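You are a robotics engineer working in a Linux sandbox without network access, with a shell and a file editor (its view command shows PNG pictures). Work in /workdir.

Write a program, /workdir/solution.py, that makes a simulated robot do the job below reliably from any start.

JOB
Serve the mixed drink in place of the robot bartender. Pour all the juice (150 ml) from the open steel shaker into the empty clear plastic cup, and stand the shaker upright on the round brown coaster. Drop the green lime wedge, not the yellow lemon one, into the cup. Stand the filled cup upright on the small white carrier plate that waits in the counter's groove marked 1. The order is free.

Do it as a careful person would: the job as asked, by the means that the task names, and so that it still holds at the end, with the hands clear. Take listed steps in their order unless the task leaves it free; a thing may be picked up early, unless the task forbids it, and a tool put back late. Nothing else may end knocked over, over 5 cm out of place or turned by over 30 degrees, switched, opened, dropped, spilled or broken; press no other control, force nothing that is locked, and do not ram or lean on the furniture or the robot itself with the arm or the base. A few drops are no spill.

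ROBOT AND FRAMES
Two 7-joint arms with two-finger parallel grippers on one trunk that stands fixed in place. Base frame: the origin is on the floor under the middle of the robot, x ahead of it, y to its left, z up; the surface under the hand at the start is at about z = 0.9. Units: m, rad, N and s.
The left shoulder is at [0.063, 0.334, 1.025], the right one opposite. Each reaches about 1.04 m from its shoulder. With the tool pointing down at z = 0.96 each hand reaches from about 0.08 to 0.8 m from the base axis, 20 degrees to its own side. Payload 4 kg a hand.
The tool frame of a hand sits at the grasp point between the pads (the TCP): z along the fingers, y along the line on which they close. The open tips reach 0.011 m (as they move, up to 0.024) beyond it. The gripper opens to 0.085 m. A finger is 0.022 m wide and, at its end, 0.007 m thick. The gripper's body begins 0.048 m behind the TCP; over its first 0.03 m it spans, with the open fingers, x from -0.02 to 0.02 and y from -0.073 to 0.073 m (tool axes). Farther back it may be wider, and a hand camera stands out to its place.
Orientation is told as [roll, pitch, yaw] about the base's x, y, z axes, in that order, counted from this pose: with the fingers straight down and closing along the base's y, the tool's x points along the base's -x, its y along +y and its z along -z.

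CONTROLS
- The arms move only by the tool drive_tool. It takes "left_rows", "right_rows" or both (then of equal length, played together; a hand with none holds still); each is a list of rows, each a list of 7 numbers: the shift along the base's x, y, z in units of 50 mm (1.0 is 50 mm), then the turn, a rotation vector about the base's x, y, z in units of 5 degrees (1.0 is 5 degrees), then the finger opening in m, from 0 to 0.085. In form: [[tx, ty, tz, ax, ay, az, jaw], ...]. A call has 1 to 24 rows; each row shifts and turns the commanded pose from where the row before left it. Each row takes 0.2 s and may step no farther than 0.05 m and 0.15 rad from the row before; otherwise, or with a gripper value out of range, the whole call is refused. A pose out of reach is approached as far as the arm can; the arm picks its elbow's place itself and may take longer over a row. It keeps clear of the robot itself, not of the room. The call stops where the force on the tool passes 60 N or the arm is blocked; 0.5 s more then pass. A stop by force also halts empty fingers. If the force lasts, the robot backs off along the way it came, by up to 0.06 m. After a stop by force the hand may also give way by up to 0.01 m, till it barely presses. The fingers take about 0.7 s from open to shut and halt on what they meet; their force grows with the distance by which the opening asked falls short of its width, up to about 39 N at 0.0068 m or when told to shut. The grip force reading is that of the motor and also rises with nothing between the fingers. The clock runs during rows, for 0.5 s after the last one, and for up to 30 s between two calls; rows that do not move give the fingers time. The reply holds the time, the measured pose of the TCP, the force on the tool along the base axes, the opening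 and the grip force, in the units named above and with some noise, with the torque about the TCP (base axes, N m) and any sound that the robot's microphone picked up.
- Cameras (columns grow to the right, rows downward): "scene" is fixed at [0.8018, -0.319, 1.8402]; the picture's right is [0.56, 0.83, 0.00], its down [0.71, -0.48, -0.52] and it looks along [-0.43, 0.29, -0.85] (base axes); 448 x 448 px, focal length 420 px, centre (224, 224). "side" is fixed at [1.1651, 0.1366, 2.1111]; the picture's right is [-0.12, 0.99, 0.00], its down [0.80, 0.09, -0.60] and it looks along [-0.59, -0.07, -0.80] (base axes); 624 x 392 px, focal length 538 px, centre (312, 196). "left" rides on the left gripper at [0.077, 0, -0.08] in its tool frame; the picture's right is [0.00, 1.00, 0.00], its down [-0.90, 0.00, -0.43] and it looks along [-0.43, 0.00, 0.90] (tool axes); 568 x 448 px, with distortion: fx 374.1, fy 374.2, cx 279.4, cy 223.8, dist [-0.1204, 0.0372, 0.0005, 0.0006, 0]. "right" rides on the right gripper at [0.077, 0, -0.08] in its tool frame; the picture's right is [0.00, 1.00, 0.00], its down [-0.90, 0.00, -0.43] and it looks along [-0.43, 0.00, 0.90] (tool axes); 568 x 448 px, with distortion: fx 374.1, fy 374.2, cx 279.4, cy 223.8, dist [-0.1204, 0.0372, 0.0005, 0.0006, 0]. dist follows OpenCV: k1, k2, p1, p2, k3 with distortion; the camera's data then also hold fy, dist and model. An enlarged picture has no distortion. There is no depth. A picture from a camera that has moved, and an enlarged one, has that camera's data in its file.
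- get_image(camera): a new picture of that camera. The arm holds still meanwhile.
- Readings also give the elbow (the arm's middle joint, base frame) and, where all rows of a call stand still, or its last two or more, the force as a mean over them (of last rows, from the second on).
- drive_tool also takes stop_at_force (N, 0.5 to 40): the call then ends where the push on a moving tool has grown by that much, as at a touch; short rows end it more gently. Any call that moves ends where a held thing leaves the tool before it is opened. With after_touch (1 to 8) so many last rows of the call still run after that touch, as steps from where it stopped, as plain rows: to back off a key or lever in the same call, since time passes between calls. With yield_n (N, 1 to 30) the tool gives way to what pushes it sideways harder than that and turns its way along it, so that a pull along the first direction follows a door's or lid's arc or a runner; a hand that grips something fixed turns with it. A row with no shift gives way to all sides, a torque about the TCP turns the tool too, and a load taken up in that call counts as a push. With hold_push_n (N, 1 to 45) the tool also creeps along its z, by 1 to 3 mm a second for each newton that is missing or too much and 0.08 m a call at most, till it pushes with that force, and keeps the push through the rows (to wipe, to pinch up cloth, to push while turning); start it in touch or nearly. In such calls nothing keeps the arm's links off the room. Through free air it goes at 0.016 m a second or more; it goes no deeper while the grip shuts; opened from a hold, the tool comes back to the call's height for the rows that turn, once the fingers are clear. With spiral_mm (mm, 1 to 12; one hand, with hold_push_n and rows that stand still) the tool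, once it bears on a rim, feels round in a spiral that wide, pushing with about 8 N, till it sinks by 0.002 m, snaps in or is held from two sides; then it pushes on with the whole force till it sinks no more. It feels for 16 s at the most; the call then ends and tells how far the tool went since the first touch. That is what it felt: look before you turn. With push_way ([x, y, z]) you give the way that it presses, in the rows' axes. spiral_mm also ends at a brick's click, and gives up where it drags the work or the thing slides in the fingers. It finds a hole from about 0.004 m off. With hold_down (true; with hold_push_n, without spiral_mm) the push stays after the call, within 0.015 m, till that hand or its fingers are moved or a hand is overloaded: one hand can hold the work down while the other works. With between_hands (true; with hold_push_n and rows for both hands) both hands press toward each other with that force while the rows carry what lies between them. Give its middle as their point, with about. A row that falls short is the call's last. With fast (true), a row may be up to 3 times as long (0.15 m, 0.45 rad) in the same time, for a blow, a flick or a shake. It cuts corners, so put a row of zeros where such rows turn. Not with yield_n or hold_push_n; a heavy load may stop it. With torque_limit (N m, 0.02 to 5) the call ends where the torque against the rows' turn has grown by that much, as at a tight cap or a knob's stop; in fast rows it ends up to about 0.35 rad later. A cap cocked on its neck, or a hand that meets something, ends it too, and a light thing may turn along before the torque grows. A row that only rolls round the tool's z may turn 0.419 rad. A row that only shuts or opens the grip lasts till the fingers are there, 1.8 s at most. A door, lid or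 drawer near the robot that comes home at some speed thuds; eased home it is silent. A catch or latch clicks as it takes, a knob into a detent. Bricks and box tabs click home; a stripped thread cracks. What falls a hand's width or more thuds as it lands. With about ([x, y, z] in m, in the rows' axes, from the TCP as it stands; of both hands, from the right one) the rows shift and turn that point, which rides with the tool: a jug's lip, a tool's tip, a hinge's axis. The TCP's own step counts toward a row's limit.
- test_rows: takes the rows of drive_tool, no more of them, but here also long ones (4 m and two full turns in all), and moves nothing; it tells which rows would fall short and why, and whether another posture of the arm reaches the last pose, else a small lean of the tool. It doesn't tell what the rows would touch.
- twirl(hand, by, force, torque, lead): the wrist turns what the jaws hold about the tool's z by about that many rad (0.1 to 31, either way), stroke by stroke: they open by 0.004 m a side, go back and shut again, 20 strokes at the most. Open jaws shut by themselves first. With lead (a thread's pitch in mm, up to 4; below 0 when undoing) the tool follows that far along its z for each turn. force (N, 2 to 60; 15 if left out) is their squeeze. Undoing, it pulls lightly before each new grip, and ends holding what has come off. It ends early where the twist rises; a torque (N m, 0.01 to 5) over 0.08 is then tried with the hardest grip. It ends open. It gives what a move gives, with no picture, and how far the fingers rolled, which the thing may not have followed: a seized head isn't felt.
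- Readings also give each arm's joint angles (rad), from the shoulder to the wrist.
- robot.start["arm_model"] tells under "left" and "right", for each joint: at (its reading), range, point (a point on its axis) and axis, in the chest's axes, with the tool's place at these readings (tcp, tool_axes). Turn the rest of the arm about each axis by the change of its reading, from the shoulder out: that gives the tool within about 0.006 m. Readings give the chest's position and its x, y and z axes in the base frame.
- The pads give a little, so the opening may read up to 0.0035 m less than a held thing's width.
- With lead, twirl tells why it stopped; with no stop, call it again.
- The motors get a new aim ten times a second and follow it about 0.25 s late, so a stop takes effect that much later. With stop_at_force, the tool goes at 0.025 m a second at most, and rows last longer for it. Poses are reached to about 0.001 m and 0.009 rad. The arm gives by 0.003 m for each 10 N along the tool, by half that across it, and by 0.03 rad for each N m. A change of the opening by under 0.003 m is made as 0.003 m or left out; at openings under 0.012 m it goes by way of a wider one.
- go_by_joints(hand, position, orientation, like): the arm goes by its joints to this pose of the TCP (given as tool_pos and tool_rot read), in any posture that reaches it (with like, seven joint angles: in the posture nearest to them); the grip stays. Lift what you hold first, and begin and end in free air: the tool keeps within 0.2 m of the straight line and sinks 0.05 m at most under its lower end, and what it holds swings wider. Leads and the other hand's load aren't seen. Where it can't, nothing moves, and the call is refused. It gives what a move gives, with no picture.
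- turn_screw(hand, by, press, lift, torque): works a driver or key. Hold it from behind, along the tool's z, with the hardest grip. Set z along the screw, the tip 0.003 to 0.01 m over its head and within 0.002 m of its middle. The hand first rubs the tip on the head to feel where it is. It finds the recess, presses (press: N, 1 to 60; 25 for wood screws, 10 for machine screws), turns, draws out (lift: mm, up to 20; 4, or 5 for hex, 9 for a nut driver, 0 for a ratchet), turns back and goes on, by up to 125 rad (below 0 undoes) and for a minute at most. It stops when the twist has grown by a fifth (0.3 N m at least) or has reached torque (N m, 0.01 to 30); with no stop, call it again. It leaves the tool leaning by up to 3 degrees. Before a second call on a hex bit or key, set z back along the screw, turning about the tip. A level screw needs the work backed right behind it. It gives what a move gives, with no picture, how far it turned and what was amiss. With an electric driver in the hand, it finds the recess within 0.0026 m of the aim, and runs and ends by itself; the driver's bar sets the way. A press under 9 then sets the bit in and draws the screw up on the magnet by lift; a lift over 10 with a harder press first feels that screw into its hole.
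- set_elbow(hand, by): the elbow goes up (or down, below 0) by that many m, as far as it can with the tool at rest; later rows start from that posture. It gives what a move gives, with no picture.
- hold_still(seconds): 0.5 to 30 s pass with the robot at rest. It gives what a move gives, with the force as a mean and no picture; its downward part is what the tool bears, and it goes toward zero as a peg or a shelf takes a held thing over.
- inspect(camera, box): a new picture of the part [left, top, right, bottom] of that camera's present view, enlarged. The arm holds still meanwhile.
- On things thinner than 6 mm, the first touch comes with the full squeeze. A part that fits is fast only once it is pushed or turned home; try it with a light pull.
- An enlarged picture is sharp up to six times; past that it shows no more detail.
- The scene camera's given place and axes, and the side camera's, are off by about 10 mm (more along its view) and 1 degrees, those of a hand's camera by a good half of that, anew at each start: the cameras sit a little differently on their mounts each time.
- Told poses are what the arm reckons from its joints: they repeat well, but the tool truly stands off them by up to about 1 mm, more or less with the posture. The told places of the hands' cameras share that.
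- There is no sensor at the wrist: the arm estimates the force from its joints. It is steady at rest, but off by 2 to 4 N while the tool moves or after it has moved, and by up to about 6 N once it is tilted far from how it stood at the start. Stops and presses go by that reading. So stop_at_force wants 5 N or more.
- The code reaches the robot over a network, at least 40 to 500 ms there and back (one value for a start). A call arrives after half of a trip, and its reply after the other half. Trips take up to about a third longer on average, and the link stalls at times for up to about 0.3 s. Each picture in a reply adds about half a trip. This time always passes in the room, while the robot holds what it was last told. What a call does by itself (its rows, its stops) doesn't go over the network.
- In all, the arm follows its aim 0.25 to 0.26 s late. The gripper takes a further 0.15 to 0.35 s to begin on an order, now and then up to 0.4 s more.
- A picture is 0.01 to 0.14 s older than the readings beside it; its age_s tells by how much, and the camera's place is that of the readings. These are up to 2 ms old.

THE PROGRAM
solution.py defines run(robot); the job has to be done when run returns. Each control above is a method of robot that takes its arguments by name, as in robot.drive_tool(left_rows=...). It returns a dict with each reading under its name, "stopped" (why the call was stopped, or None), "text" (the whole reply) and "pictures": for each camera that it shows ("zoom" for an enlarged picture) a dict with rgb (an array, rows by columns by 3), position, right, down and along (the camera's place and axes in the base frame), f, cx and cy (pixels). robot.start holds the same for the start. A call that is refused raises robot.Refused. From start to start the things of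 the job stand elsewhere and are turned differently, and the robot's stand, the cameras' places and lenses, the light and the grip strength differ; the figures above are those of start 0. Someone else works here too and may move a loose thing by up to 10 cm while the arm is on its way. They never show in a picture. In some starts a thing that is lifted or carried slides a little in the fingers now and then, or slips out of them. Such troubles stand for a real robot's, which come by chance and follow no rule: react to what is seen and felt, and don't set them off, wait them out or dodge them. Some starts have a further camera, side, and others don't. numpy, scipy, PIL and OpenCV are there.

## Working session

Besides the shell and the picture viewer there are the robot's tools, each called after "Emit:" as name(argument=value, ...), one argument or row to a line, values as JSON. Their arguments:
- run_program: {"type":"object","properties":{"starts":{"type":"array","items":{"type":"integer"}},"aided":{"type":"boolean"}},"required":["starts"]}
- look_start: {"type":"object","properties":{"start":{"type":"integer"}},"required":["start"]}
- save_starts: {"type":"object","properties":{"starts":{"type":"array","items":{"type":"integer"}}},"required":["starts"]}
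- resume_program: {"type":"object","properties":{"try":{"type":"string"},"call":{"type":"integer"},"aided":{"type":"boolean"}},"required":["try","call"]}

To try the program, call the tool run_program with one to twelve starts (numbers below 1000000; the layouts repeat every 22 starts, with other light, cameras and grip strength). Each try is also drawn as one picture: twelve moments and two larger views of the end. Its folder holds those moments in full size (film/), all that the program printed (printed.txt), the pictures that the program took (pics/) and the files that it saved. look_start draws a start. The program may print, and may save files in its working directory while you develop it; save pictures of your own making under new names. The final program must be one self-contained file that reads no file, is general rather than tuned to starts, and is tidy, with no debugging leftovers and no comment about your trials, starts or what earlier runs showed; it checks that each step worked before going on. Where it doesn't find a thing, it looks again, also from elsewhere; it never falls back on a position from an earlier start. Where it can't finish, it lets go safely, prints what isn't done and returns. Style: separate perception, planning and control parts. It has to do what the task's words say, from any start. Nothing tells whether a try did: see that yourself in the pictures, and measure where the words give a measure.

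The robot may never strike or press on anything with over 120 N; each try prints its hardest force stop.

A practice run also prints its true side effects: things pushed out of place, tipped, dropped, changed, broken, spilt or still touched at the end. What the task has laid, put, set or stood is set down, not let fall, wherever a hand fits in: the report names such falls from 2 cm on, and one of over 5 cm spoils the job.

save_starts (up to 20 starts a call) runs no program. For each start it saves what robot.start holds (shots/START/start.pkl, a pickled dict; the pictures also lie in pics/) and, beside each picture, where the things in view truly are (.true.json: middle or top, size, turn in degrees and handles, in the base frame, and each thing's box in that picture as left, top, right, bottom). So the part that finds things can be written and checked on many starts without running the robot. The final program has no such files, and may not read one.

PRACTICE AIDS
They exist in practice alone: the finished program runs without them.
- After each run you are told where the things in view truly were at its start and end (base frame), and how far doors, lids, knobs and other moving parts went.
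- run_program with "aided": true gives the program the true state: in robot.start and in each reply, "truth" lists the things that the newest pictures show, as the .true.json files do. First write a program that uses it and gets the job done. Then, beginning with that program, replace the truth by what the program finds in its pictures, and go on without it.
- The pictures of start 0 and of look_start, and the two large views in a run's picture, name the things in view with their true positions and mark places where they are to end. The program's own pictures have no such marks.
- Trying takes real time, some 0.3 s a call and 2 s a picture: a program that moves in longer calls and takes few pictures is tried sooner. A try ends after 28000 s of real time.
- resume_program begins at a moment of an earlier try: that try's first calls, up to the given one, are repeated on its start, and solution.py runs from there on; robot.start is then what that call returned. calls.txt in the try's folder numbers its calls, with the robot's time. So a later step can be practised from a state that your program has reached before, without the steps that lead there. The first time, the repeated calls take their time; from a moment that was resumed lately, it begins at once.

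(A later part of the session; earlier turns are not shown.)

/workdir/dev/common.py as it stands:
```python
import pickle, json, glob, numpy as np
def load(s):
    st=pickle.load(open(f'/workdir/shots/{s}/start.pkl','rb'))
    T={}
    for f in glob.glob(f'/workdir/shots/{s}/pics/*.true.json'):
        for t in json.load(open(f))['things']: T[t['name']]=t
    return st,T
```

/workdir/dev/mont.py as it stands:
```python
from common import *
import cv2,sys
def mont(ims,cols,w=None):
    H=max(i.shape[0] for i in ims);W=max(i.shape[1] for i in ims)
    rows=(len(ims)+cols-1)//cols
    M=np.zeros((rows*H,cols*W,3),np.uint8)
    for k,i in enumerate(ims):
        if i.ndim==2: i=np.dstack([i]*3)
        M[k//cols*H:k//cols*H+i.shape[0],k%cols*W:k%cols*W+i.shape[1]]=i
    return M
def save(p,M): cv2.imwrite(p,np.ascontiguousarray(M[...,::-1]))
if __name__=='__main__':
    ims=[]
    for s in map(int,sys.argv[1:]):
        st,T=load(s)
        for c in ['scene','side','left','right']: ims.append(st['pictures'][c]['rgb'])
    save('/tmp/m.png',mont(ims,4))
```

View /tmp/m.png

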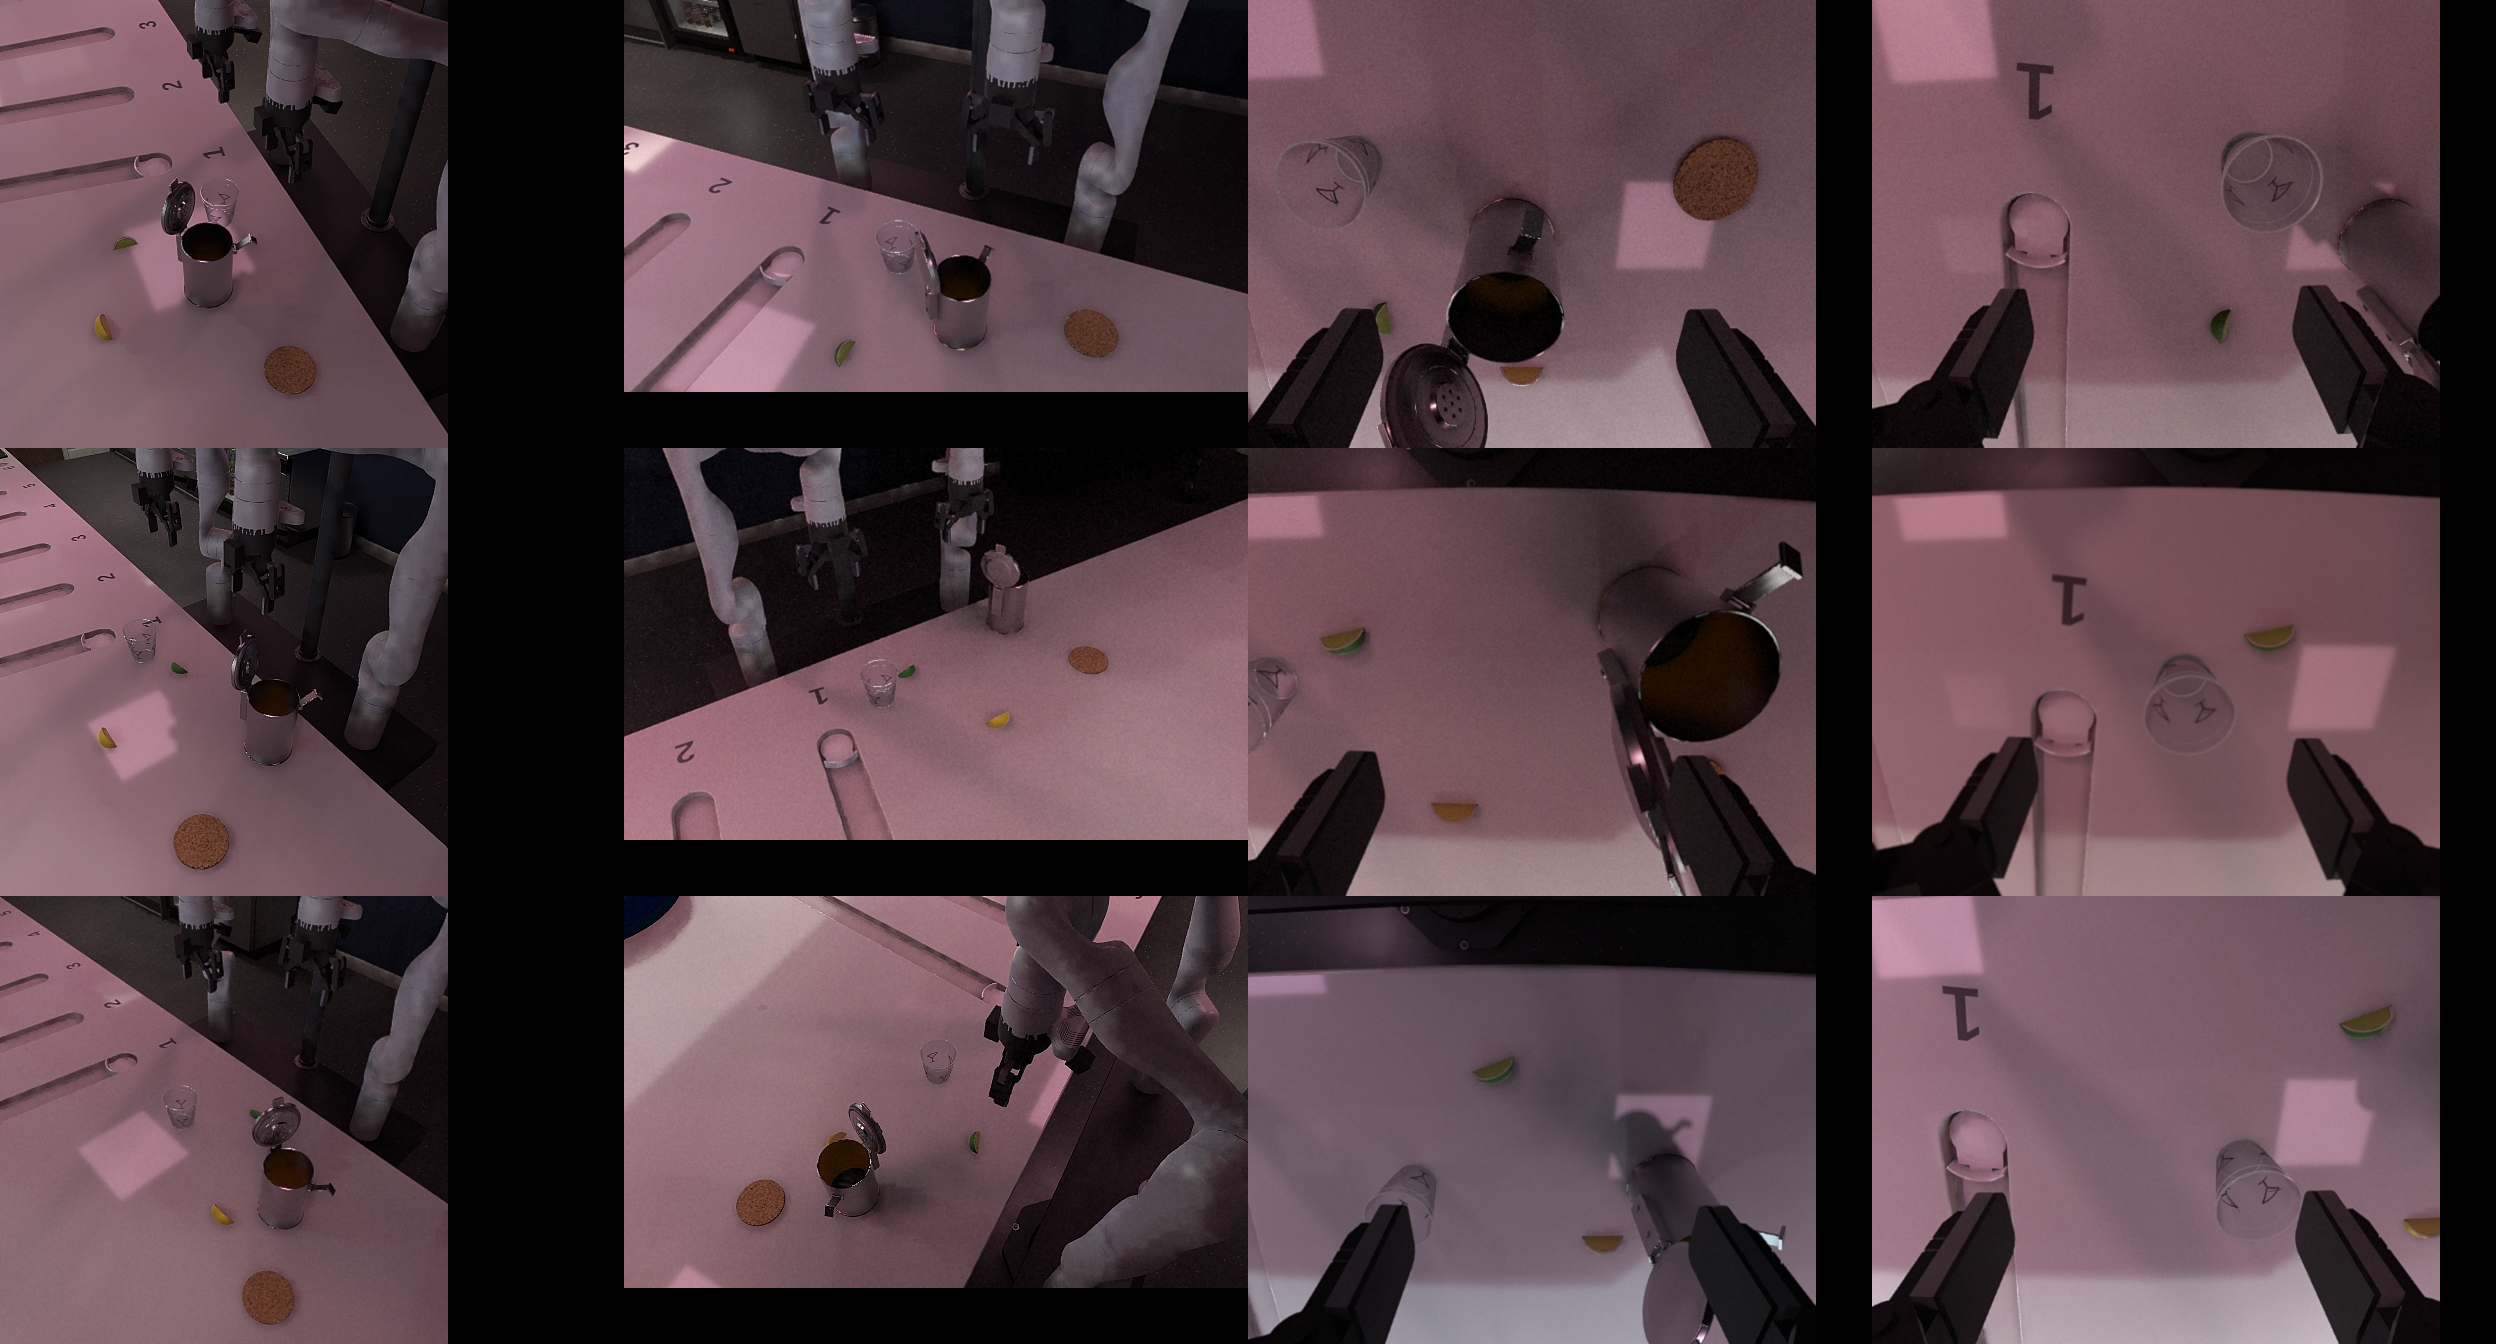

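```bash
cd /workdir; cat > solution.py <<'E'
import numpy as np
def proj(p,X):
    d=np.asarray(X)-p['position']; z=d@p['along']
    return np.array([p['cx']+p['f']*(d@p['right'])/z,p['cy']+p['f']*(d@p['down'])/z]),z
def run(robot):
    T={t['name']:t for t in robot.start['truth']}
    for cam in ['scene','side']:
        p=robot.start['pictures'][cam]
        for n,r,dz in [('left steel shaker',0.16,0.05),('clear plastic cup',0.08,0),('first lane carrier',0.08,0)]:
            u,z=proj(p,np.array(T[n]['centre'])+[0,0,dz]); h=r*p['f']/z
            R=robot.inspect(camera=cam,box=[int(u[0]-h),int(u[1]-h),int(u[0]+h),int(u[1]+h)])
            z=R['pictures']['zoom']
            print({k:(v.shape if k=='rgb' else v) for k,v in z.items()})
    print(R['text'], R.keys())
E
```

```text
(no output)
```

Emit:
run_program(
  starts=[1,2],
  aided=true,
)

```text
start 1: the program ran to its end; ended at 2 s after 6 calls; force stops 0; side effects: none; picture: runs/003_start1/film.png
truly, at the start (base frame, m): left steel shaker middle [0.483, 0.134, 0.982], turned -142.0 degrees; clear plastic cup middle [0.383, -0.033, 0.947], turned 101.0 degrees; coaster middle [0.406, 0.376, 0.903], turned 174.0 degrees; lime wedge middle [0.609, -0.047, 0.91], turned 176.0 degrees; first lane plate top [0.461, -0.27, 0.886], turned -90.0 degrees; left steel shaker clip middle [0.407, 0.158, 1.039], turned to 50.0 degrees (shut 0.0, open 50.0); left steel shaker lid middle [0.518, 0.09, 1.115], turned to 95.0 degrees (shut 0.0, open 105.0); first lane carrier middle [0.479, -0.272, 0.885], slid to 0.9 (shut 0.0, open 0.9)
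truly, at the end (base frame, m): left steel shaker middle [0.483, 0.134, 0.982], turned -142.0 degrees; clear plastic cup middle [0.383, -0.033, 0.947], turned 101.0 degrees; coaster middle [0.406, 0.376, 0.903], turned 174.0 degrees; lime wedge middle [0.609, -0.047, 0.91], turned 176.0 degrees; first lane plate top [0.461, -0.27, 0.886], turned -90.0 degrees; left steel shaker clip middle [0.407, 0.158, 1.039], turned to 50.0 degrees (shut 0.0, open 50.0); left steel shaker lid middle [0.518, 0.09, 1.115], turned to 95.0 degrees (shut 0.0, open 105.0); first lane carrier middle [0.479, -0.272, 0.885], slid to 0.9 (shut 0.0, open 0.9)
truly, parts that move: left steel shaker clip turns from 0 (shut) to 50 (open) degrees: 50 at the start, 50 to 50 on the way, 50 at the end; left steel shaker lid turns from 0 (shut) to 105 (open) degrees: 95 at the start, 95 to 95 on the way, 95 at the end; first lane carrier slides from 0 (shut) to 900 (open) mm: 900 at the start, 900 to 900 on the way, 900 at the end
{'position': array([0.7452, 0.8603, 1.9818]), 'right': array([-0.9266,  0.3761,  0.    ]), 'down': array([ 0.2793,  0.6881, -0.6697]), 'along': array([-0.2519, -0.6205, -0.7426]), 'f': 1712.5, 'cx': 267.1, 'cy': 136.3, 'age_s': 0.092, 'rgb': (448, 448, 3)}
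{'position': array([0.7452, 0.8603, 1.9818]), 'right': array([-0.9266,  0.3761,  0.    ]), 'down': array([ 0.2793,  0.6881, -0.6697]), 'along': array([-0.2519, -0.6205, -0.7426]), 'f': 3995.9, 'cx': 227.2, 'cy': 292.2, 'age_s': 0.067, 'rgb': (448, 448, 3)}
{'position': array([0.7452, 0.8603, 1.9818]), 'right': array([-0.9266,  0.3761,  0.    ]), 'down': array([ 0.2793,  0.6881, -0.6697]), 'along': array([-0.2519, -0.6205, -0.7426]), 'f': 4447.0, 'cx': 729.8, 'cy': 563.6, 'age_s': 0.061, 'rgb': (448, 448, 3)}
{'position': array([0.9708, 0.2844, 1.7359]), 'right': array([-0.3673,  0.9301,  0.    ]), 'down': array([ 0.6465,  0.2553, -0.7189]), 'along': array([-0.6687, -0.264 , -0.6951]), 'f': 1047.1, 'cx': 265.6, 'cy': 10.5, 'age_s': 0.094, 'rgb': (392, 624, 3)}
{'position': array([0.9708, 0.2844, 1.7359]), 'right': array([-0.3673,  0.9301,  0.    ]), 'down': array([ 0.6465,  0.2553, -0.7189]), 'along': array([-0.6687, -0.264 , -0.6951]), 'f': 2496.8, 'cx': 508.0, 'cy': -60.3, 'age_s': 0.079, 'rgb': (392, 624, 3)}
{'position': array([0.9708, 0.2844, 1.7359]), 'right': array([-0.3673,  0.9301,  0.    ]), 'down': array([ 0.6465,  0.2553, -0.7189]), 'along': array([-0.6687, -0.264 , -0.6951]), 'f': 2631.8, 'cx': 1146.3, 'cy': -174.8, 'age_s': 0.043, 'rgb': (392, 624, 3)}
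5.30 times; it has an f, cx and cy of its own dict_keys(['stopped', 'text', '5.30 times; it has an f, cx and cy of its own', 'truth', 'pictures'])

start 2: the program ran to its end; ended at 1 s after 6 calls; force stops 0; side effects: none; picture: runs/003_start2/film.png
truly, at the start (base frame, m): left steel shaker middle [0.373, 0.29, 0.982], turned -154.0 degrees; clear plastic cup middle [0.45, -0.125, 0.947], turned -90.0 degrees; coaster middle [0.603, 0.388, 0.903], turned -10.0 degrees; lime wedge middle [0.405, -0.029, 0.91], turned -78.0 degrees; first lane plate top [0.511, -0.27, 0.886], turned -90.0 degrees; left steel shaker lid middle [0.397, 0.239, 1.115], turned to 95.0 degrees (shut 0.0, open 105.0); left steel shaker clip middle [0.303, 0.328, 1.039], turned to 50.0 degrees (shut 0.0, open 50.0); first lane carrier middle [0.529, -0.272, 0.885], slid to 0.9 (shut 0.0, open 0.9); lemon wedge middle [0.65, 0.075, 0.912], turned -90.0 degrees
truly, at the end (base frame, m): left steel shaker middle [0.373, 0.29, 0.982], turned -154.0 degrees; clear plastic cup middle [0.45, -0.125, 0.947], turned -90.0 degrees; coaster middle [0.603, 0.388, 0.903], turned -10.0 degrees; lime wedge middle [0.405, -0.029, 0.91], turned -78.0 degrees; first lane plate top [0.511, -0.27, 0.886], turned -90.0 degrees; left steel shaker lid middle [0.397, 0.239, 1.115], turned to 95.0 degrees (shut 0.0, open 105.0); left steel shaker clip middle [0.303, 0.328, 1.039], turned to 50.0 degrees (shut 0.0, open 50.0); first lane carrier middle [0.529, -0.272, 0.885], slid to 0.9 (shut 0.0, open 0.9); lemon wedge middle [0.65, 0.075, 0.912], turned -90.0 degrees
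truly, parts that move: left steel shaker lid turns from 0 (shut) to 105 (open) degrees: 95 at the start, 95 to 95 on the way, 95 at the end; left steel shaker clip turns from 0 (shut) to 50 (open) degrees: 50 at the start, 50 to 50 on the way, 50 at the end; first lane carrier slides from 0 (shut) to 900 (open) mm: 900 at the start, 900 to 900 on the way, 900 at the end
{'position': array([0.7682, 0.6931, 1.6452]), 'right': array([-0.8176,  0.5757,  0.    ]), 'down': array([ 0.39  ,  0.5539, -0.7356]), 'along': array([-0.4235, -0.6014, -0.6775]), 'f': 1155.1, 'cx': 98.3, 'cy': 122.9, 'age_s': 0.066, 'rgb': (448, 448, 3)}
{'position': array([0.7682, 0.6931, 1.6452]), 'right': array([-0.8176,  0.5757,  0.    ]), 'down': array([ 0.39  ,  0.5539, -0.7356]), 'along': array([-0.4235, -0.6014, -0.6775]), 'f': 3055.5, 'cx': 812.9, 'cy': 404.6, 'age_s': 0.046, 'rgb': (448, 448, 3)}
{'position': array([0.7682, 0.6931, 1.6452]), 'right': array([-0.8176,  0.5757,  0.    ]), 'down': array([ 0.39  ,  0.5539, -0.7356]), 'along': array([-0.4235, -0.6014, -0.6775]), 'f': 3323.5, 'cx': 1226.1, 'cy': 416.6, 'age_s': 0.093, 'rgb': (448, 448, 3)}
{'position': array([ 1.2565, -0.4521,  1.8524]), 'right': array([0.5056, 0.8628, 0.    ]), 'down': array([ 0.5713, -0.3348, -0.7493]), 'along': array([-0.6465,  0.3788, -0.6622]), 'f': 1702.4, 'cx': 78.1, 'cy': 366.7, 'age_s': 0.053, 'rgb': (392, 624, 3)}
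{'position': array([ 1.2565, -0.4521,  1.8524]), 'right': array([0.5056, 0.8628, 0.    ]), 'down': array([ 0.5713, -0.3348, -0.7493]), 'along': array([-0.6465,  0.3788, -0.6622]), 'f': 3059.3, 'cx': 621.6, 'cy': -68.2, 'age_s': 0.09, 'rgb': (392, 624, 3)}
{'position': array([ 1.2565, -0.4521,  1.8524]), 'right': array([0.5056, 0.8628, 0.    ]), 'down': array([ 0.5713, -0.3348, -0.7493]), 'along': array([-0.6465,  0.3788, -0.6622]), 'f': 2891.7, 'cx': 835.6, 'cy': -413.5, 'age_s': 0.06, 'rgb': (392, 624, 3)}
5.37 times; it has an f, cx and cy of its own dict_keys(['stopped', 'text', '5.37 times; it has an f, cx and cy of its own', 'truth', 'pictures'])
```

```bash
cd /workdir; ls runs/003_start1 runs/003_start1/pics; cat runs/003_start1/calls.txt; cat > dev/mp.py <<'E'
import sys,cv2
from mont import *
cols=int(sys.argv[1]); g=float(sys.argv[2])
ims=[cv2.imread(f)[...,::-1] for f in sys.argv[3:]]
M=mont(ims,cols)
M=(255*(M/255.)**g).astype(np.uint8)
if M.shape[1]>2000: M=cv2.resize(M,None,fx=2000/M.shape[1],fy=2000/M.shape[1],interpolation=cv2.INTER_AREA)
save('/tmp/m.png',M)
E
cd dev; python3 mp.py 3 0.7 ../runs/003_start1/pics/*zoom.png ../runs/003_start2/pics/*zoom.png
```

```text
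runs/003_start1:
calls.txt
film
film.png
pics
printed.txt
solution.py

runs/003_start1/pics:
000_left.json
000_left.png
000_right.json
000_right.png
000_scene.json
000_scene.png
000_side.json
000_side.png
001_zoom.json
001_zoom.png
002_zoom.json
002_zoom.png
003_zoom.json
003_zoom.png
004_zoom.json
004_zoom.png
005_zoom.json
005_zoom.png
006_zoom.json
006_zoom.png
1 0.1 s inspect
2 0.4 s inspect
3 0.6 s inspect
4 0.9 s inspect
5 1.1 s inspect
6 1.4 s inspect
```

View /tmp/m.png

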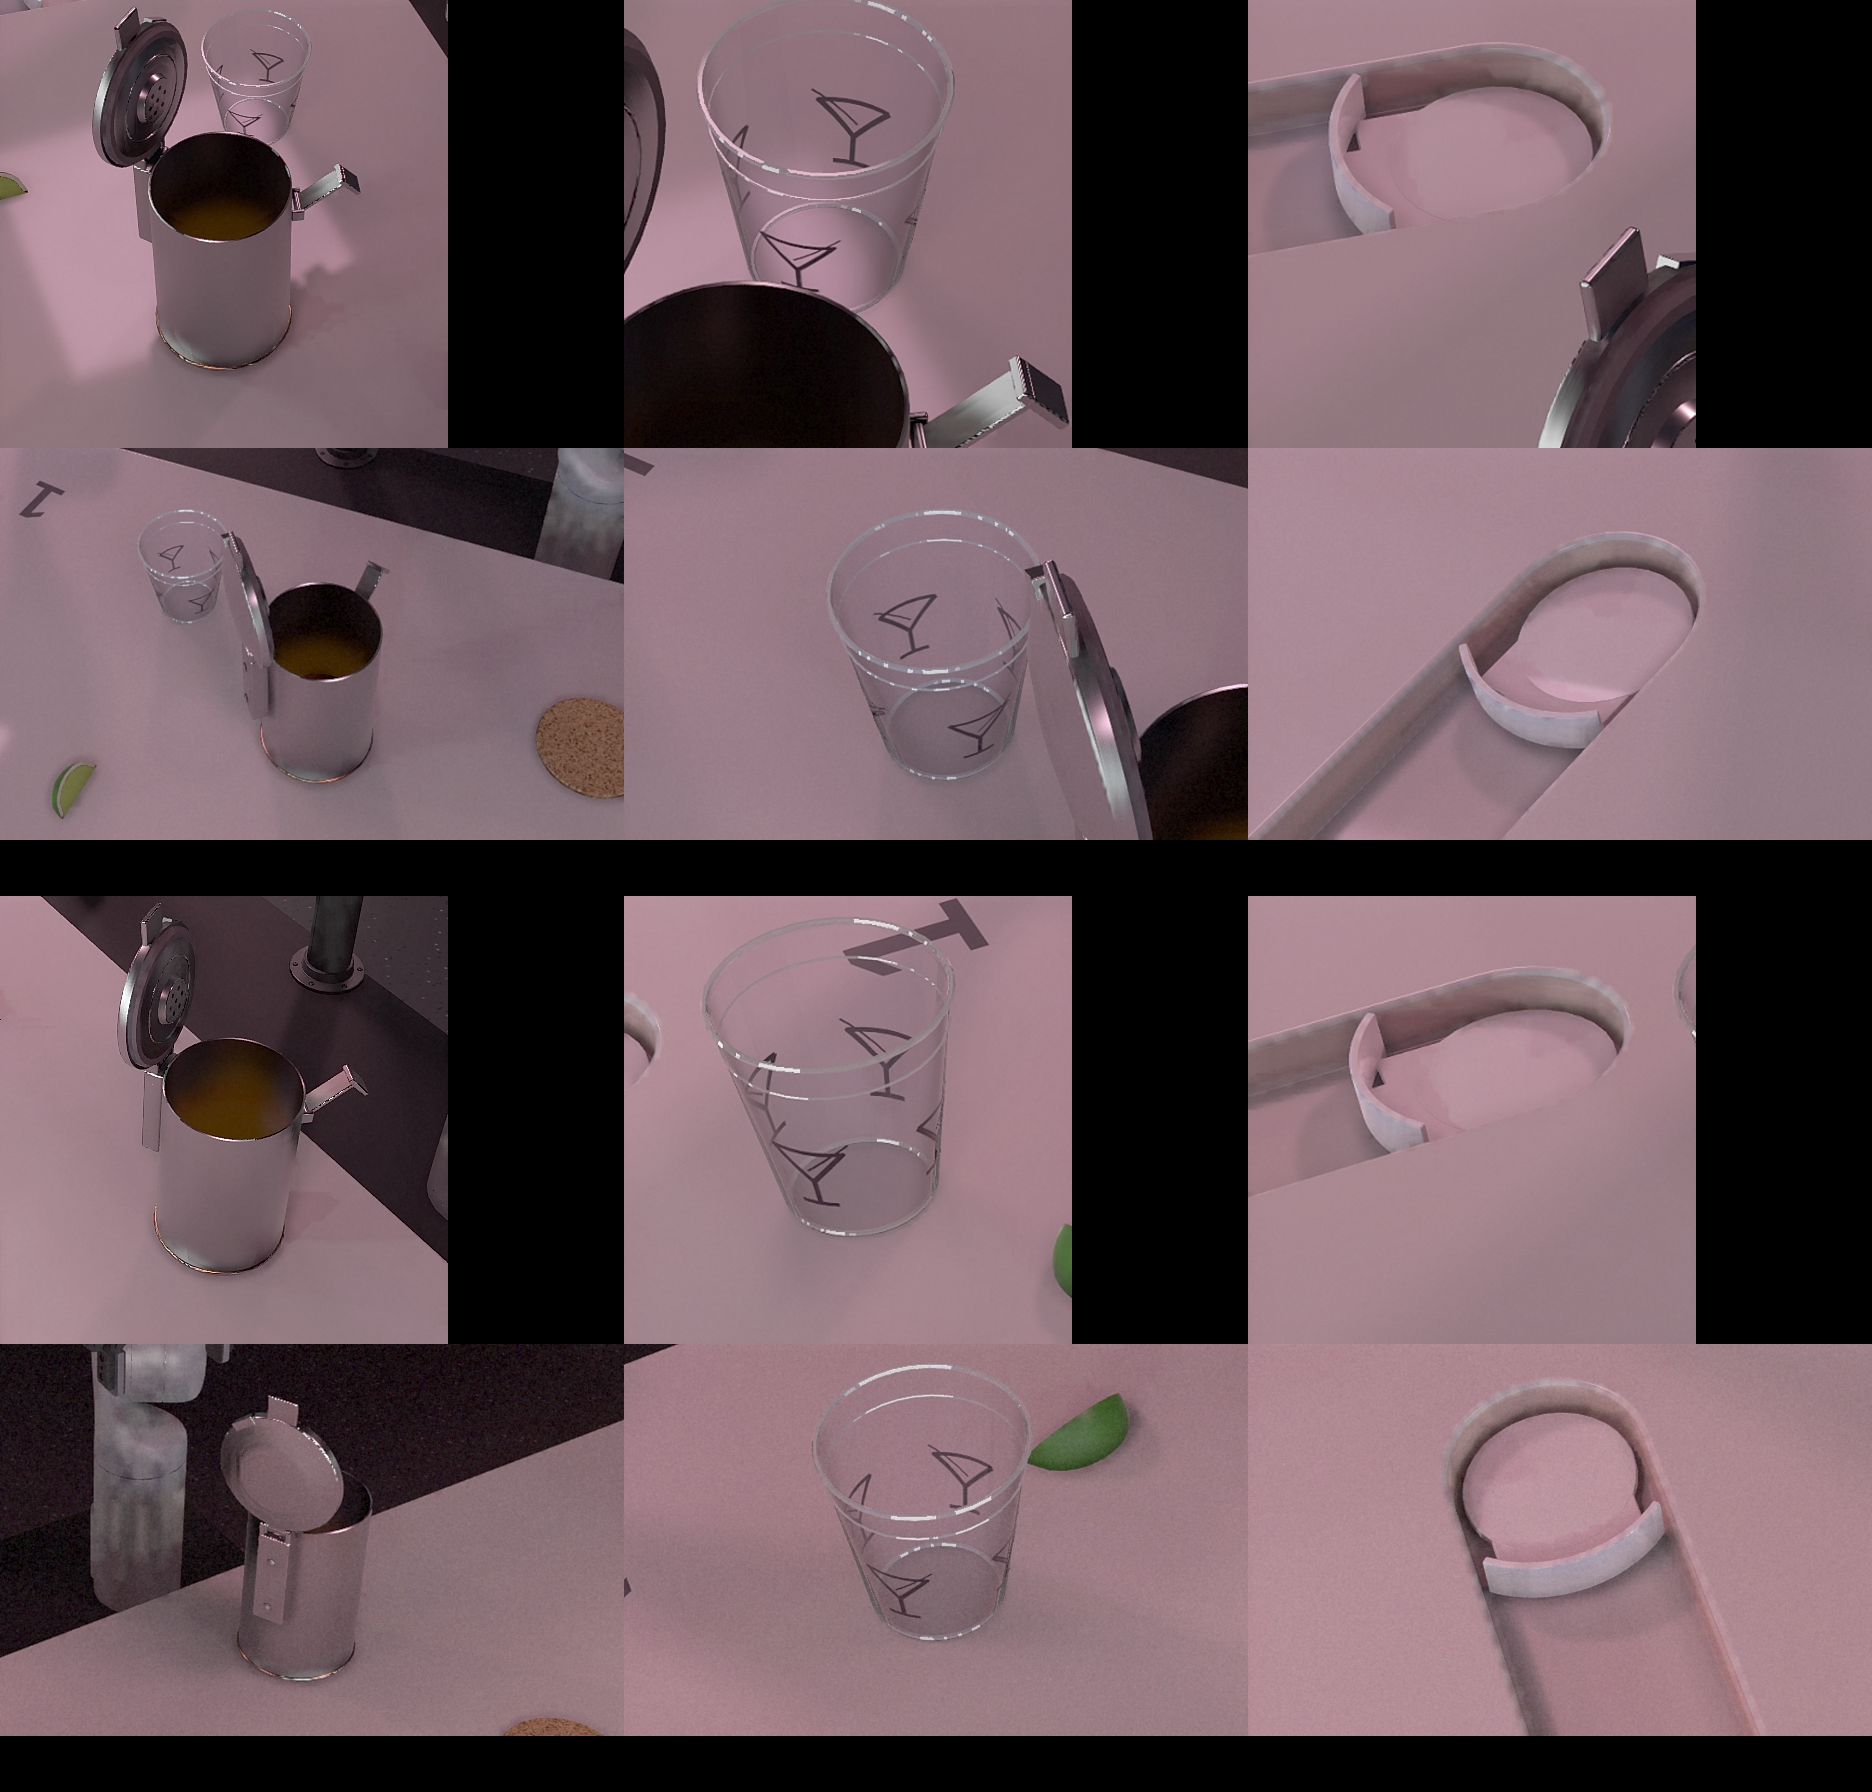

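```bash
cd /workdir/dev; cat > base0.py <<'E'
import numpy as np, cv2, pickle, time
from scipy.spatial.transform import Rotation as Rot
DOWN=np.diag([-1.,1.,-1.]); UP=np.array([0,0,1.])
def rz(a): return Rot.from_rotvec([0,0,a]).as_matrix()
def rv(v): return Rot.from_rotvec(v).as_matrix()
def lg(R): return Rot.from_matrix(R).as_rotvec()
def hd(a): return np.array([np.cos(a),np.sin(a),0.])
np.set_printoptions(precision=4,suppress=True,linewidth=200)
def proj(p,X):
    d=np.asarray(X)-p['position']; z=d@p['along']
    return np.array([p['cx']+p['f']*(d@p['right'])/z,p['cy']+p['f']*(d@p['down'])/z]),z
class Bot:
    def __init__(s,robot):
        s.r=robot; s.st=dict(robot.start); s.T={}; s.jaw={h:(0.085 if s.st[h+'_width']>0.03 else 0) for h in('left','right')}; s.note(robot.start); s.cams=dict(robot.start.get('pictures',{}))
    def note(s,R):
        s.st.update(R)
        for t in R.get('truth',[]) or []: s.T[t['name']]=t
        return R
    def pose(s,h):
        return np.array(s.st[h+'_tool_pos']), Rot.from_euler('xyz',s.st[h+'_tool_rot']).as_matrix()@DOWN
    def follow(s,h,poses,jaw=None,**kw):
        if jaw is not None: s.jaw[h]=jaw
        p,R=s.pose(h); rows=[]
        for q,S in poses:
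            rows.append([*((q-p)/0.05),*(np.degrees(lg(S@R.T))/5),s.jaw[h]]); p,R=q,S
        for i in range(0,len(rows),24):
            o=s.note(s.r.drive_tool(**{h+'_rows':[[float(x) for x in r] for r in rows[i:i+24]]},**kw))
            if o['stopped']: print('STOP',o['stopped']); break
        a,A=s.pose(h)
        print(h,'t',o['time_s'],'err',(a-p)*1000,np.degrees(lg(A@R.T)),'F',o[h+'_force'],o[h+'_moment'],'w',o[h+'_width'],o[h+'_gripper_force'],'q',o[h+'_joint angles'],list(o.get('pictures',{})))
        return o
    def move(s,h,q,S=None,jaw=None,v=0.2,w=0.7,**kw):
        p,R=s.pose(h); q=np.array(q,float); S=R if S is None else S
        r=lg(S@R.T); n=max(1,int(np.ceil(1.5*max(np.linalg.norm(q-p)/(v*.2),np.linalg.norm(r)/(w*.2)))))
        ts=np.arange(1,n+1)/n; ts=3*ts**2-2*ts**3
        return s.follow(h,[(p+(q-p)*t,rv(r*t)@R) for t in ts],jaw,**kw)
    def grip(s,h,j): return s.follow(h,[s.pose(h)],j)
    def pic(s,c): return s.note(s.r.get_image(camera=c))['pictures'][c]
    def zoom(s,c,X,r):
        if c not in s.cams: s.cams[c]=s.pic(c)
        p=s.cams[c]; u,z=proj(p,X); h=r*p['f']/z
        return s.note(s.r.inspect(camera=c,box=[int(u[0]-h),int(u[1]-h),int(u[0]+h),int(u[1]+h)]))['pictures']['zoom']
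    def tell(s,*names):
        for n in names:
            t=s.T.get(n,{}); print('   ',n,{k:t[k] for k in t if k not in('name','box','size','moves','shut_open','handles')})
E
cat > e1.py <<'E'
def run(robot):
    b=Bot(robot); T=b.T; h='left'
    S='left steel shaker'
    b.move('right',[0.3,-0.4,1.25])
    sh=T[S]; hinge=np.radians(sh['yaw']+90); ax=np.array(sh['centre'])-0.006*hd(hinge); ax[2]=1.064
    g=hinge+np.radians(258)
    # camera (tool x) away from the lid
    x=hd(g-np.pi/2); z=-UP; R=np.column_stack([x,np.cross(z,x),z])
    p=ax+0.049*hd(g)
    a,A=b.pose(h); b.move(h,[a[0],a[1],1.26])
    b.move(h,[p[0],p[1],1.26],R,jaw=0.04)
    print(robot.test_rows(left_rows=[[0,0,-4,0,0,0,0.04],[20,0,0,0,0,0,0.04]]))
    b.pic(h)
    b.move(h,p+[0,0,0.04],R); b.pic(h); b.zoom('scene',ax,0.17); b.zoom('side',ax,0.17)
    b.move(h,p+[0,0,-0.015],R,v=0.05); b.grip(h,0); b.pic(h); b.zoom('scene',ax,0.17); b.zoom('side',ax,0.17); b.tell(S,S+' lid',S+' clip')
    print(robot.hold_still(seconds=1)['text'])
    b.move(h,p+[0,0,0.03],R,v=0.05); print(robot.hold_still(seconds=1)['text'])
    b.pic(h); b.zoom('scene',ax,0.17); b.zoom('side',ax,0.17); b.tell(S,S+' lid',S+' clip')
E
cat base0.py e1.py > ../solution.py
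```

```text
(no output)
```

Emit:
run_program(
  starts=[2],
  aided=true,
)

```text
start 2: the program ran to its end; ended at 23 s after 20 calls; force stops 0; side effects: shaker left is still touched; picture: runs/004_start2/film.png
truly, at the start (base frame, m): left steel shaker middle [0.373, 0.29, 0.982], turned -154.0 degrees; clear plastic cup middle [0.45, -0.125, 0.947], turned -90.0 degrees; coaster middle [0.603, 0.388, 0.903], turned -10.0 degrees; lime wedge middle [0.405, -0.029, 0.91], turned -78.0 degrees; first lane plate top [0.511, -0.27, 0.886], turned -90.0 degrees; left steel shaker lid middle [0.397, 0.239, 1.115], turned to 95.0 degrees (shut 0.0, open 105.0); left steel shaker clip middle [0.303, 0.328, 1.039], turned to 50.0 degrees (shut 0.0, open 50.0); first lane carrier middle [0.529, -0.272, 0.885], slid to 0.9 (shut 0.0, open 0.9); lemon wedge middle [0.65, 0.075, 0.912], turned -90.0 degrees
truly, at the end (base frame, m): left steel shaker middle [0.371, 0.291, 1.026], turned -152.0 degrees; clear plastic cup middle [0.45, -0.125, 0.947], turned -90.0 degrees; coaster middle [0.603, 0.388, 0.903], turned -10.0 degrees; lime wedge middle [0.405, -0.029, 0.91], turned -78.0 degrees; first lane plate top [0.511, -0.27, 0.886], turned -90.0 degrees; left steel shaker clip middle [0.3, 0.327, 1.084], turned to 50.0 degrees (shut 0.0, open 50.0); left steel shaker lid middle [0.398, 0.242, 1.159], turned to 94.9 degrees (shut 0.0, open 105.0); lemon wedge middle [0.65, 0.075, 0.912], turned -90.0 degrees; first lane carrier middle [0.529, -0.272, 0.885], slid to 0.9 (shut 0.0, open 0.9)
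truly, parts that move: left steel shaker lid turns from 0 (shut) to 105 (open) degrees: 95 at the start, 94.9 to 95 on the way, 94.9 at the end; left steel shaker clip turns from 0 (shut) to 50 (open) degrees: 50 at the start, 50 to 50 on the way, 50 at the end; first lane carrier slides from 0 (shut) to 900 (open) mm: 900 at the start, 900 to 900 on the way, 900 at the end
.005] []
    left steel shaker {'centre': [0.371, 0.291, 0.982], 'yaw': -152.0, 'tilt': 0, 'foot_top_z': [0.9, 1.064]}
    left steel shaker lid {'centre': [0.397, 0.241, 1.115], 'axis': [0.88, 0.47, 0.0], 'pivot': [0.395, 0.246, 1.058], 'now': 94.9}
    left steel shaker clip {'centre': [0.299, 0.327, 1.039], 'axis': [-0.41, -0.91, 0.0], 'pivot': [0.318, 0.318, 1.025], 'now': 50.0}
time_s: 18.4
left_tool_pos: [0.322, 0.2834, 1.0496]
left_tool_rot: [0.0, 0.005, -1.325]
left_force: [1.6, -1.0, 0.4]
left_mean force: [1.61, -0.98, 0.42]
left_moment: [0.05, 0.16, -0.13]
left_width: 0.0045
left_gripper_force: 36.7
left_joint angles: [-0.775, 0.967, -2.213, 1.909, 0.756, 1.855, 3.005]
left_elbow: [0.294, 0.5821, 1.2679]
right_tool_pos: [0.3, -0.3999, 1.2494]
right_tool_rot: [0.0, 0.0, 0.0]
right_force: [2.0, -0.7, 0.0]
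right_mean force: [2.02, -0.71, -0.05]
right_moment: [0.0, 0.48, 0.04]
right_width: 0.0851
right_gripper_force: 0.1
right_joint angles: [1.073, -0.276, 0.911, 1.318, 0.237, 1.986, 3.06]
right_elbow: [0.0141, -0.43, 1.4309]
chest position: [0.0002, -0.0001, 1.0248]
chest axes: [[1.0, 0.0, 0.0], [0.0, 1.0, 0.0], [0.0, 0.0, 1.0]]
left t 20.4 err [-0.0253  0.1614 -0.1   ] [ 0.0835  0.1389 -0.0314] F [0.2, -1.4, -6.2] [0.12, 0.27, -0.28] w 0.0045 36.7 q [-0.771, 0.916, -2.26, 1.784, 0.716, 1.944, 3.042] []
time_s: 22.0
left_tool_pos: [0.3226, 0.2838, 1.0939]
left_tool_rot: [-0.002, 0.002, -1.327]
left_force: [0.3, -1.4, -6.2]
left_mean force: [0.31, -1.39, -6.16]
left_moment: [0.11, 0.27, -0.28]
left_width: 0.0045
left_gripper_force: 36.9
left_joint angles: [-0.773, 0.916, -2.26, 1.784, 0.716, 1.944, 3.042]
left_elbow: [0.286, 0.5719, 1.285]
right_tool_pos: [0.3001, -0.3998, 1.2494]
right_tool_rot: [0.0, 0.0, 0.0]
right_force: [2.0, -1.0, 0.1]
right_mean force: [1.96, -0.99, 0.09]
right_moment: [0.06, 0.5, 0.02]
right_width: 0.0851
right_gripper_force: 0.1
right_joint angles: [1.073, -0.276, 0.911, 1.318, 0.237, 1.986, 3.06]
right_elbow: [0.0141, -0.43, 1.4309]
chest position: [0.0003, -0.0001, 1.0248]
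chest axes: [[1.0, 0.0, -0.0001], [0.0, 1.0, -0.0001], [0.0001, 0.0001, 1.0]]
    left steel shaker {'centre': [0.371, 0.291, 1.026], 'yaw': -152.0, 'tilt': 1, 'foot_top_z': [0.943, 1.109]}
    left steel shaker lid {'centre': [0.398, 0.242, 1.159], 'axis': [0.88, 0.47, -0.01], 'pivot': [0.396, 0.246, 1.102], 'now': 94.9}
    left steel shaker clip {'centre': [0.3, 0.327, 1.084], 'axis': [-0.41, -0.91, 0.01], 'pivot': [0.319, 0.318, 1.069], 'now': 50.0}
```

```bash
cd /workdir/dev; head -9 ../runs/004_start2/printed.txt; cat ../runs/004_start2/calls.txt | tr '\n' ';'; python3 mp.py 4 0.7 $(ls ../runs/004_start2/pics/*.png | grep -v 000_)
```

```text
right t 2.9 err [-0.1 -0.1 -0.6] [0.1146 0.0001 0.1146] F [0.7, 0.0, -0.3] [-0.01, 0.21, 0.05] w 0.0851 0.0 q [1.075, -0.278, 0.915, 1.318, 0.237, 1.986, 3.06] []
left t 4.1 err [-0.1  0.  -0.6] [0. 0. 0.] F [1.5, -0.7, 0.0] [0.12, 0.29, -0.05] w 0.0851 0.1 q [0.578, 0.066, 0.066, 1.098, -0.005, 1.976, 2.628] []
left t 9.3 err [  5.0747 -48.6386  -0.9   ] [-0.2592 -0.0174 32.7987] F [1.2, -0.2, -1.2] [-0.13, 0.0, -0.11] w 0.04 0.2 q [-0.84, 0.361, -1.843, 1.157, 0.391, 2.049, 3.063] []
{'stopped': None, 'text': 'left hand would fall short: row 2 (row 2: joint 6, 7 at its end (1 is at the shoulder); short by 0.722 m and 0.0 rad; no clear posture reaches the last pose from here)', 'left hand would fall short': 'row 2 (row 2: joint 6, 7 at its end (1 is at the shoulder); short by 0.722 m and 0.0 rad; no clear posture reaches the last pose from here)', 'truth': [{'name': 'left steel shaker', 'centre': [0.373, 0.29, 0.982], 'size': [0.105, 0.117, 0.164], 'yaw': -154.0, 'tilt': 0, 'foot_top_z': [0.9, 1.064]}, {'name': 'clear plastic cup', 'centre': [0.45, -0.125, 0.947], 'size': [0.092, 0.092, 0.093], 'yaw': -90.0, 'tilt': 0, 'foot_top_z':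 [0.9, 0.993]}, {'name': 'coaster', 'centre': [0.603, 0.388, 0.903], 'size': [0.1, 0.1, 0.006], 'yaw': -10.0, 'tilt': 0, 'foot_top_z': [0.9, 0.906]}, {'name': 'lime wedge', 'centre': [0.405, -0.029, 0.91], 'size': [0.056, 0.024, 0.021], 'yaw': -78.0, 'tilt': 0, 'foot_top_z': [0.9, 0.921]}, {'name': 'first lane plate', 'top': [0.511, -0.27, 0.886], 'size': [0.072, 0.072], 'yaw': -90.0}, {'name': 'left steel shaker lid', 'centre': [0.397, 0.239, 1.115], 'handles': [[0.4, 0.233, 1.177]], 'moves': 'turns', 'axis': [0.9, 0.44, 0.0], 'pivot': [0.395, 0.244, 1.058], 'now': 95.0, 'shut_open': [0.0, 105.0]}, {'name': 'left steel shaker clip', 'centre': [0.303, 0.328, 1.039], 'handles': [[0.287, 0.336, 1.043]], 'moves': 'turns', 'axis': [-0.44, -0.9, 0.0], 'pivot': [0.321, 0.319, 1.025], 'now': 50.0, 'shut_open': [0.0, 50.0]}, {'name': 'first lane carrier', 'centre': [0.529, -0.272, 0.885], 'handles': [[0.565, -0.277, 0.902]], 'moves': 'slides', 'axis': [-0.99, 0.13, 0.0], 'now': 0.9, 'shut_open': [0.0, 0.9]}], 'pictures': {}}
left t 11.7 err [ 0.5747  0.0614 -0.6   ] [-0.2504 -0.1803 -0.0885] F [-0.1, -1.4, -0.1] [0.15, 0.0, -0.26] w 0.04 0.0 q [-0.784, 0.901, -2.267, 1.758, 0.709, 1.953, 3.063] []
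left t 14.6 err [-0.8253  0.0614  0.4   ] [0.1252 0.2084 0.0261] F [1.2, -0.7, 0.6] [-0.11, 0.18, -0.13] w 0.04 0.0 q [-0.777, 0.97, -2.213, 1.908, 0.754, 1.855, 3.007] []
left t 16.2 err [ 0.  -0.2  0.2] [ 0.1529 -0.1389  0.0566] F [1.6, -0.9, 0.2] [0.04, 0.16, -0.12] w 0.0045 36.5 q [-0.775, 0.967, -2.213, 1.909, 0.756, 1.855, 3.005] []
    left steel shaker {'centre': [0.371, 0.291, 0.982], 'yaw': -152.0, 'tilt': 0, 'foot_top_z': [0.9, 1.064]}
    left steel shaker lid {'centre': [0.397, 0.241, 1.115], 'axis': [0.88, 0.47, 0.0], 'pivot': [0.395, 0.246, 1.058], 'now': 94.9}
1 2.9 s drive_tool;2 4.1 s drive_tool;3 9.3 s drive_tool;4 9.4 s test_rows;5 9.6 s get_image;6 11.7 s drive_tool;7 11.8 s get_image;8 12.0 s inspect;9 12.2 s inspect;10 14.6 s drive_tool;11 16.2 s drive_tool;12 16.4 s get_image;13 16.5 s inspect;14 16.7 s inspect;15 18.4 s hold_still;16 20.4 s drive_tool;17 22.0 s hold_still;18 22.2 s get_image;19 22.4 s inspect;20 22.5 s inspect;
```

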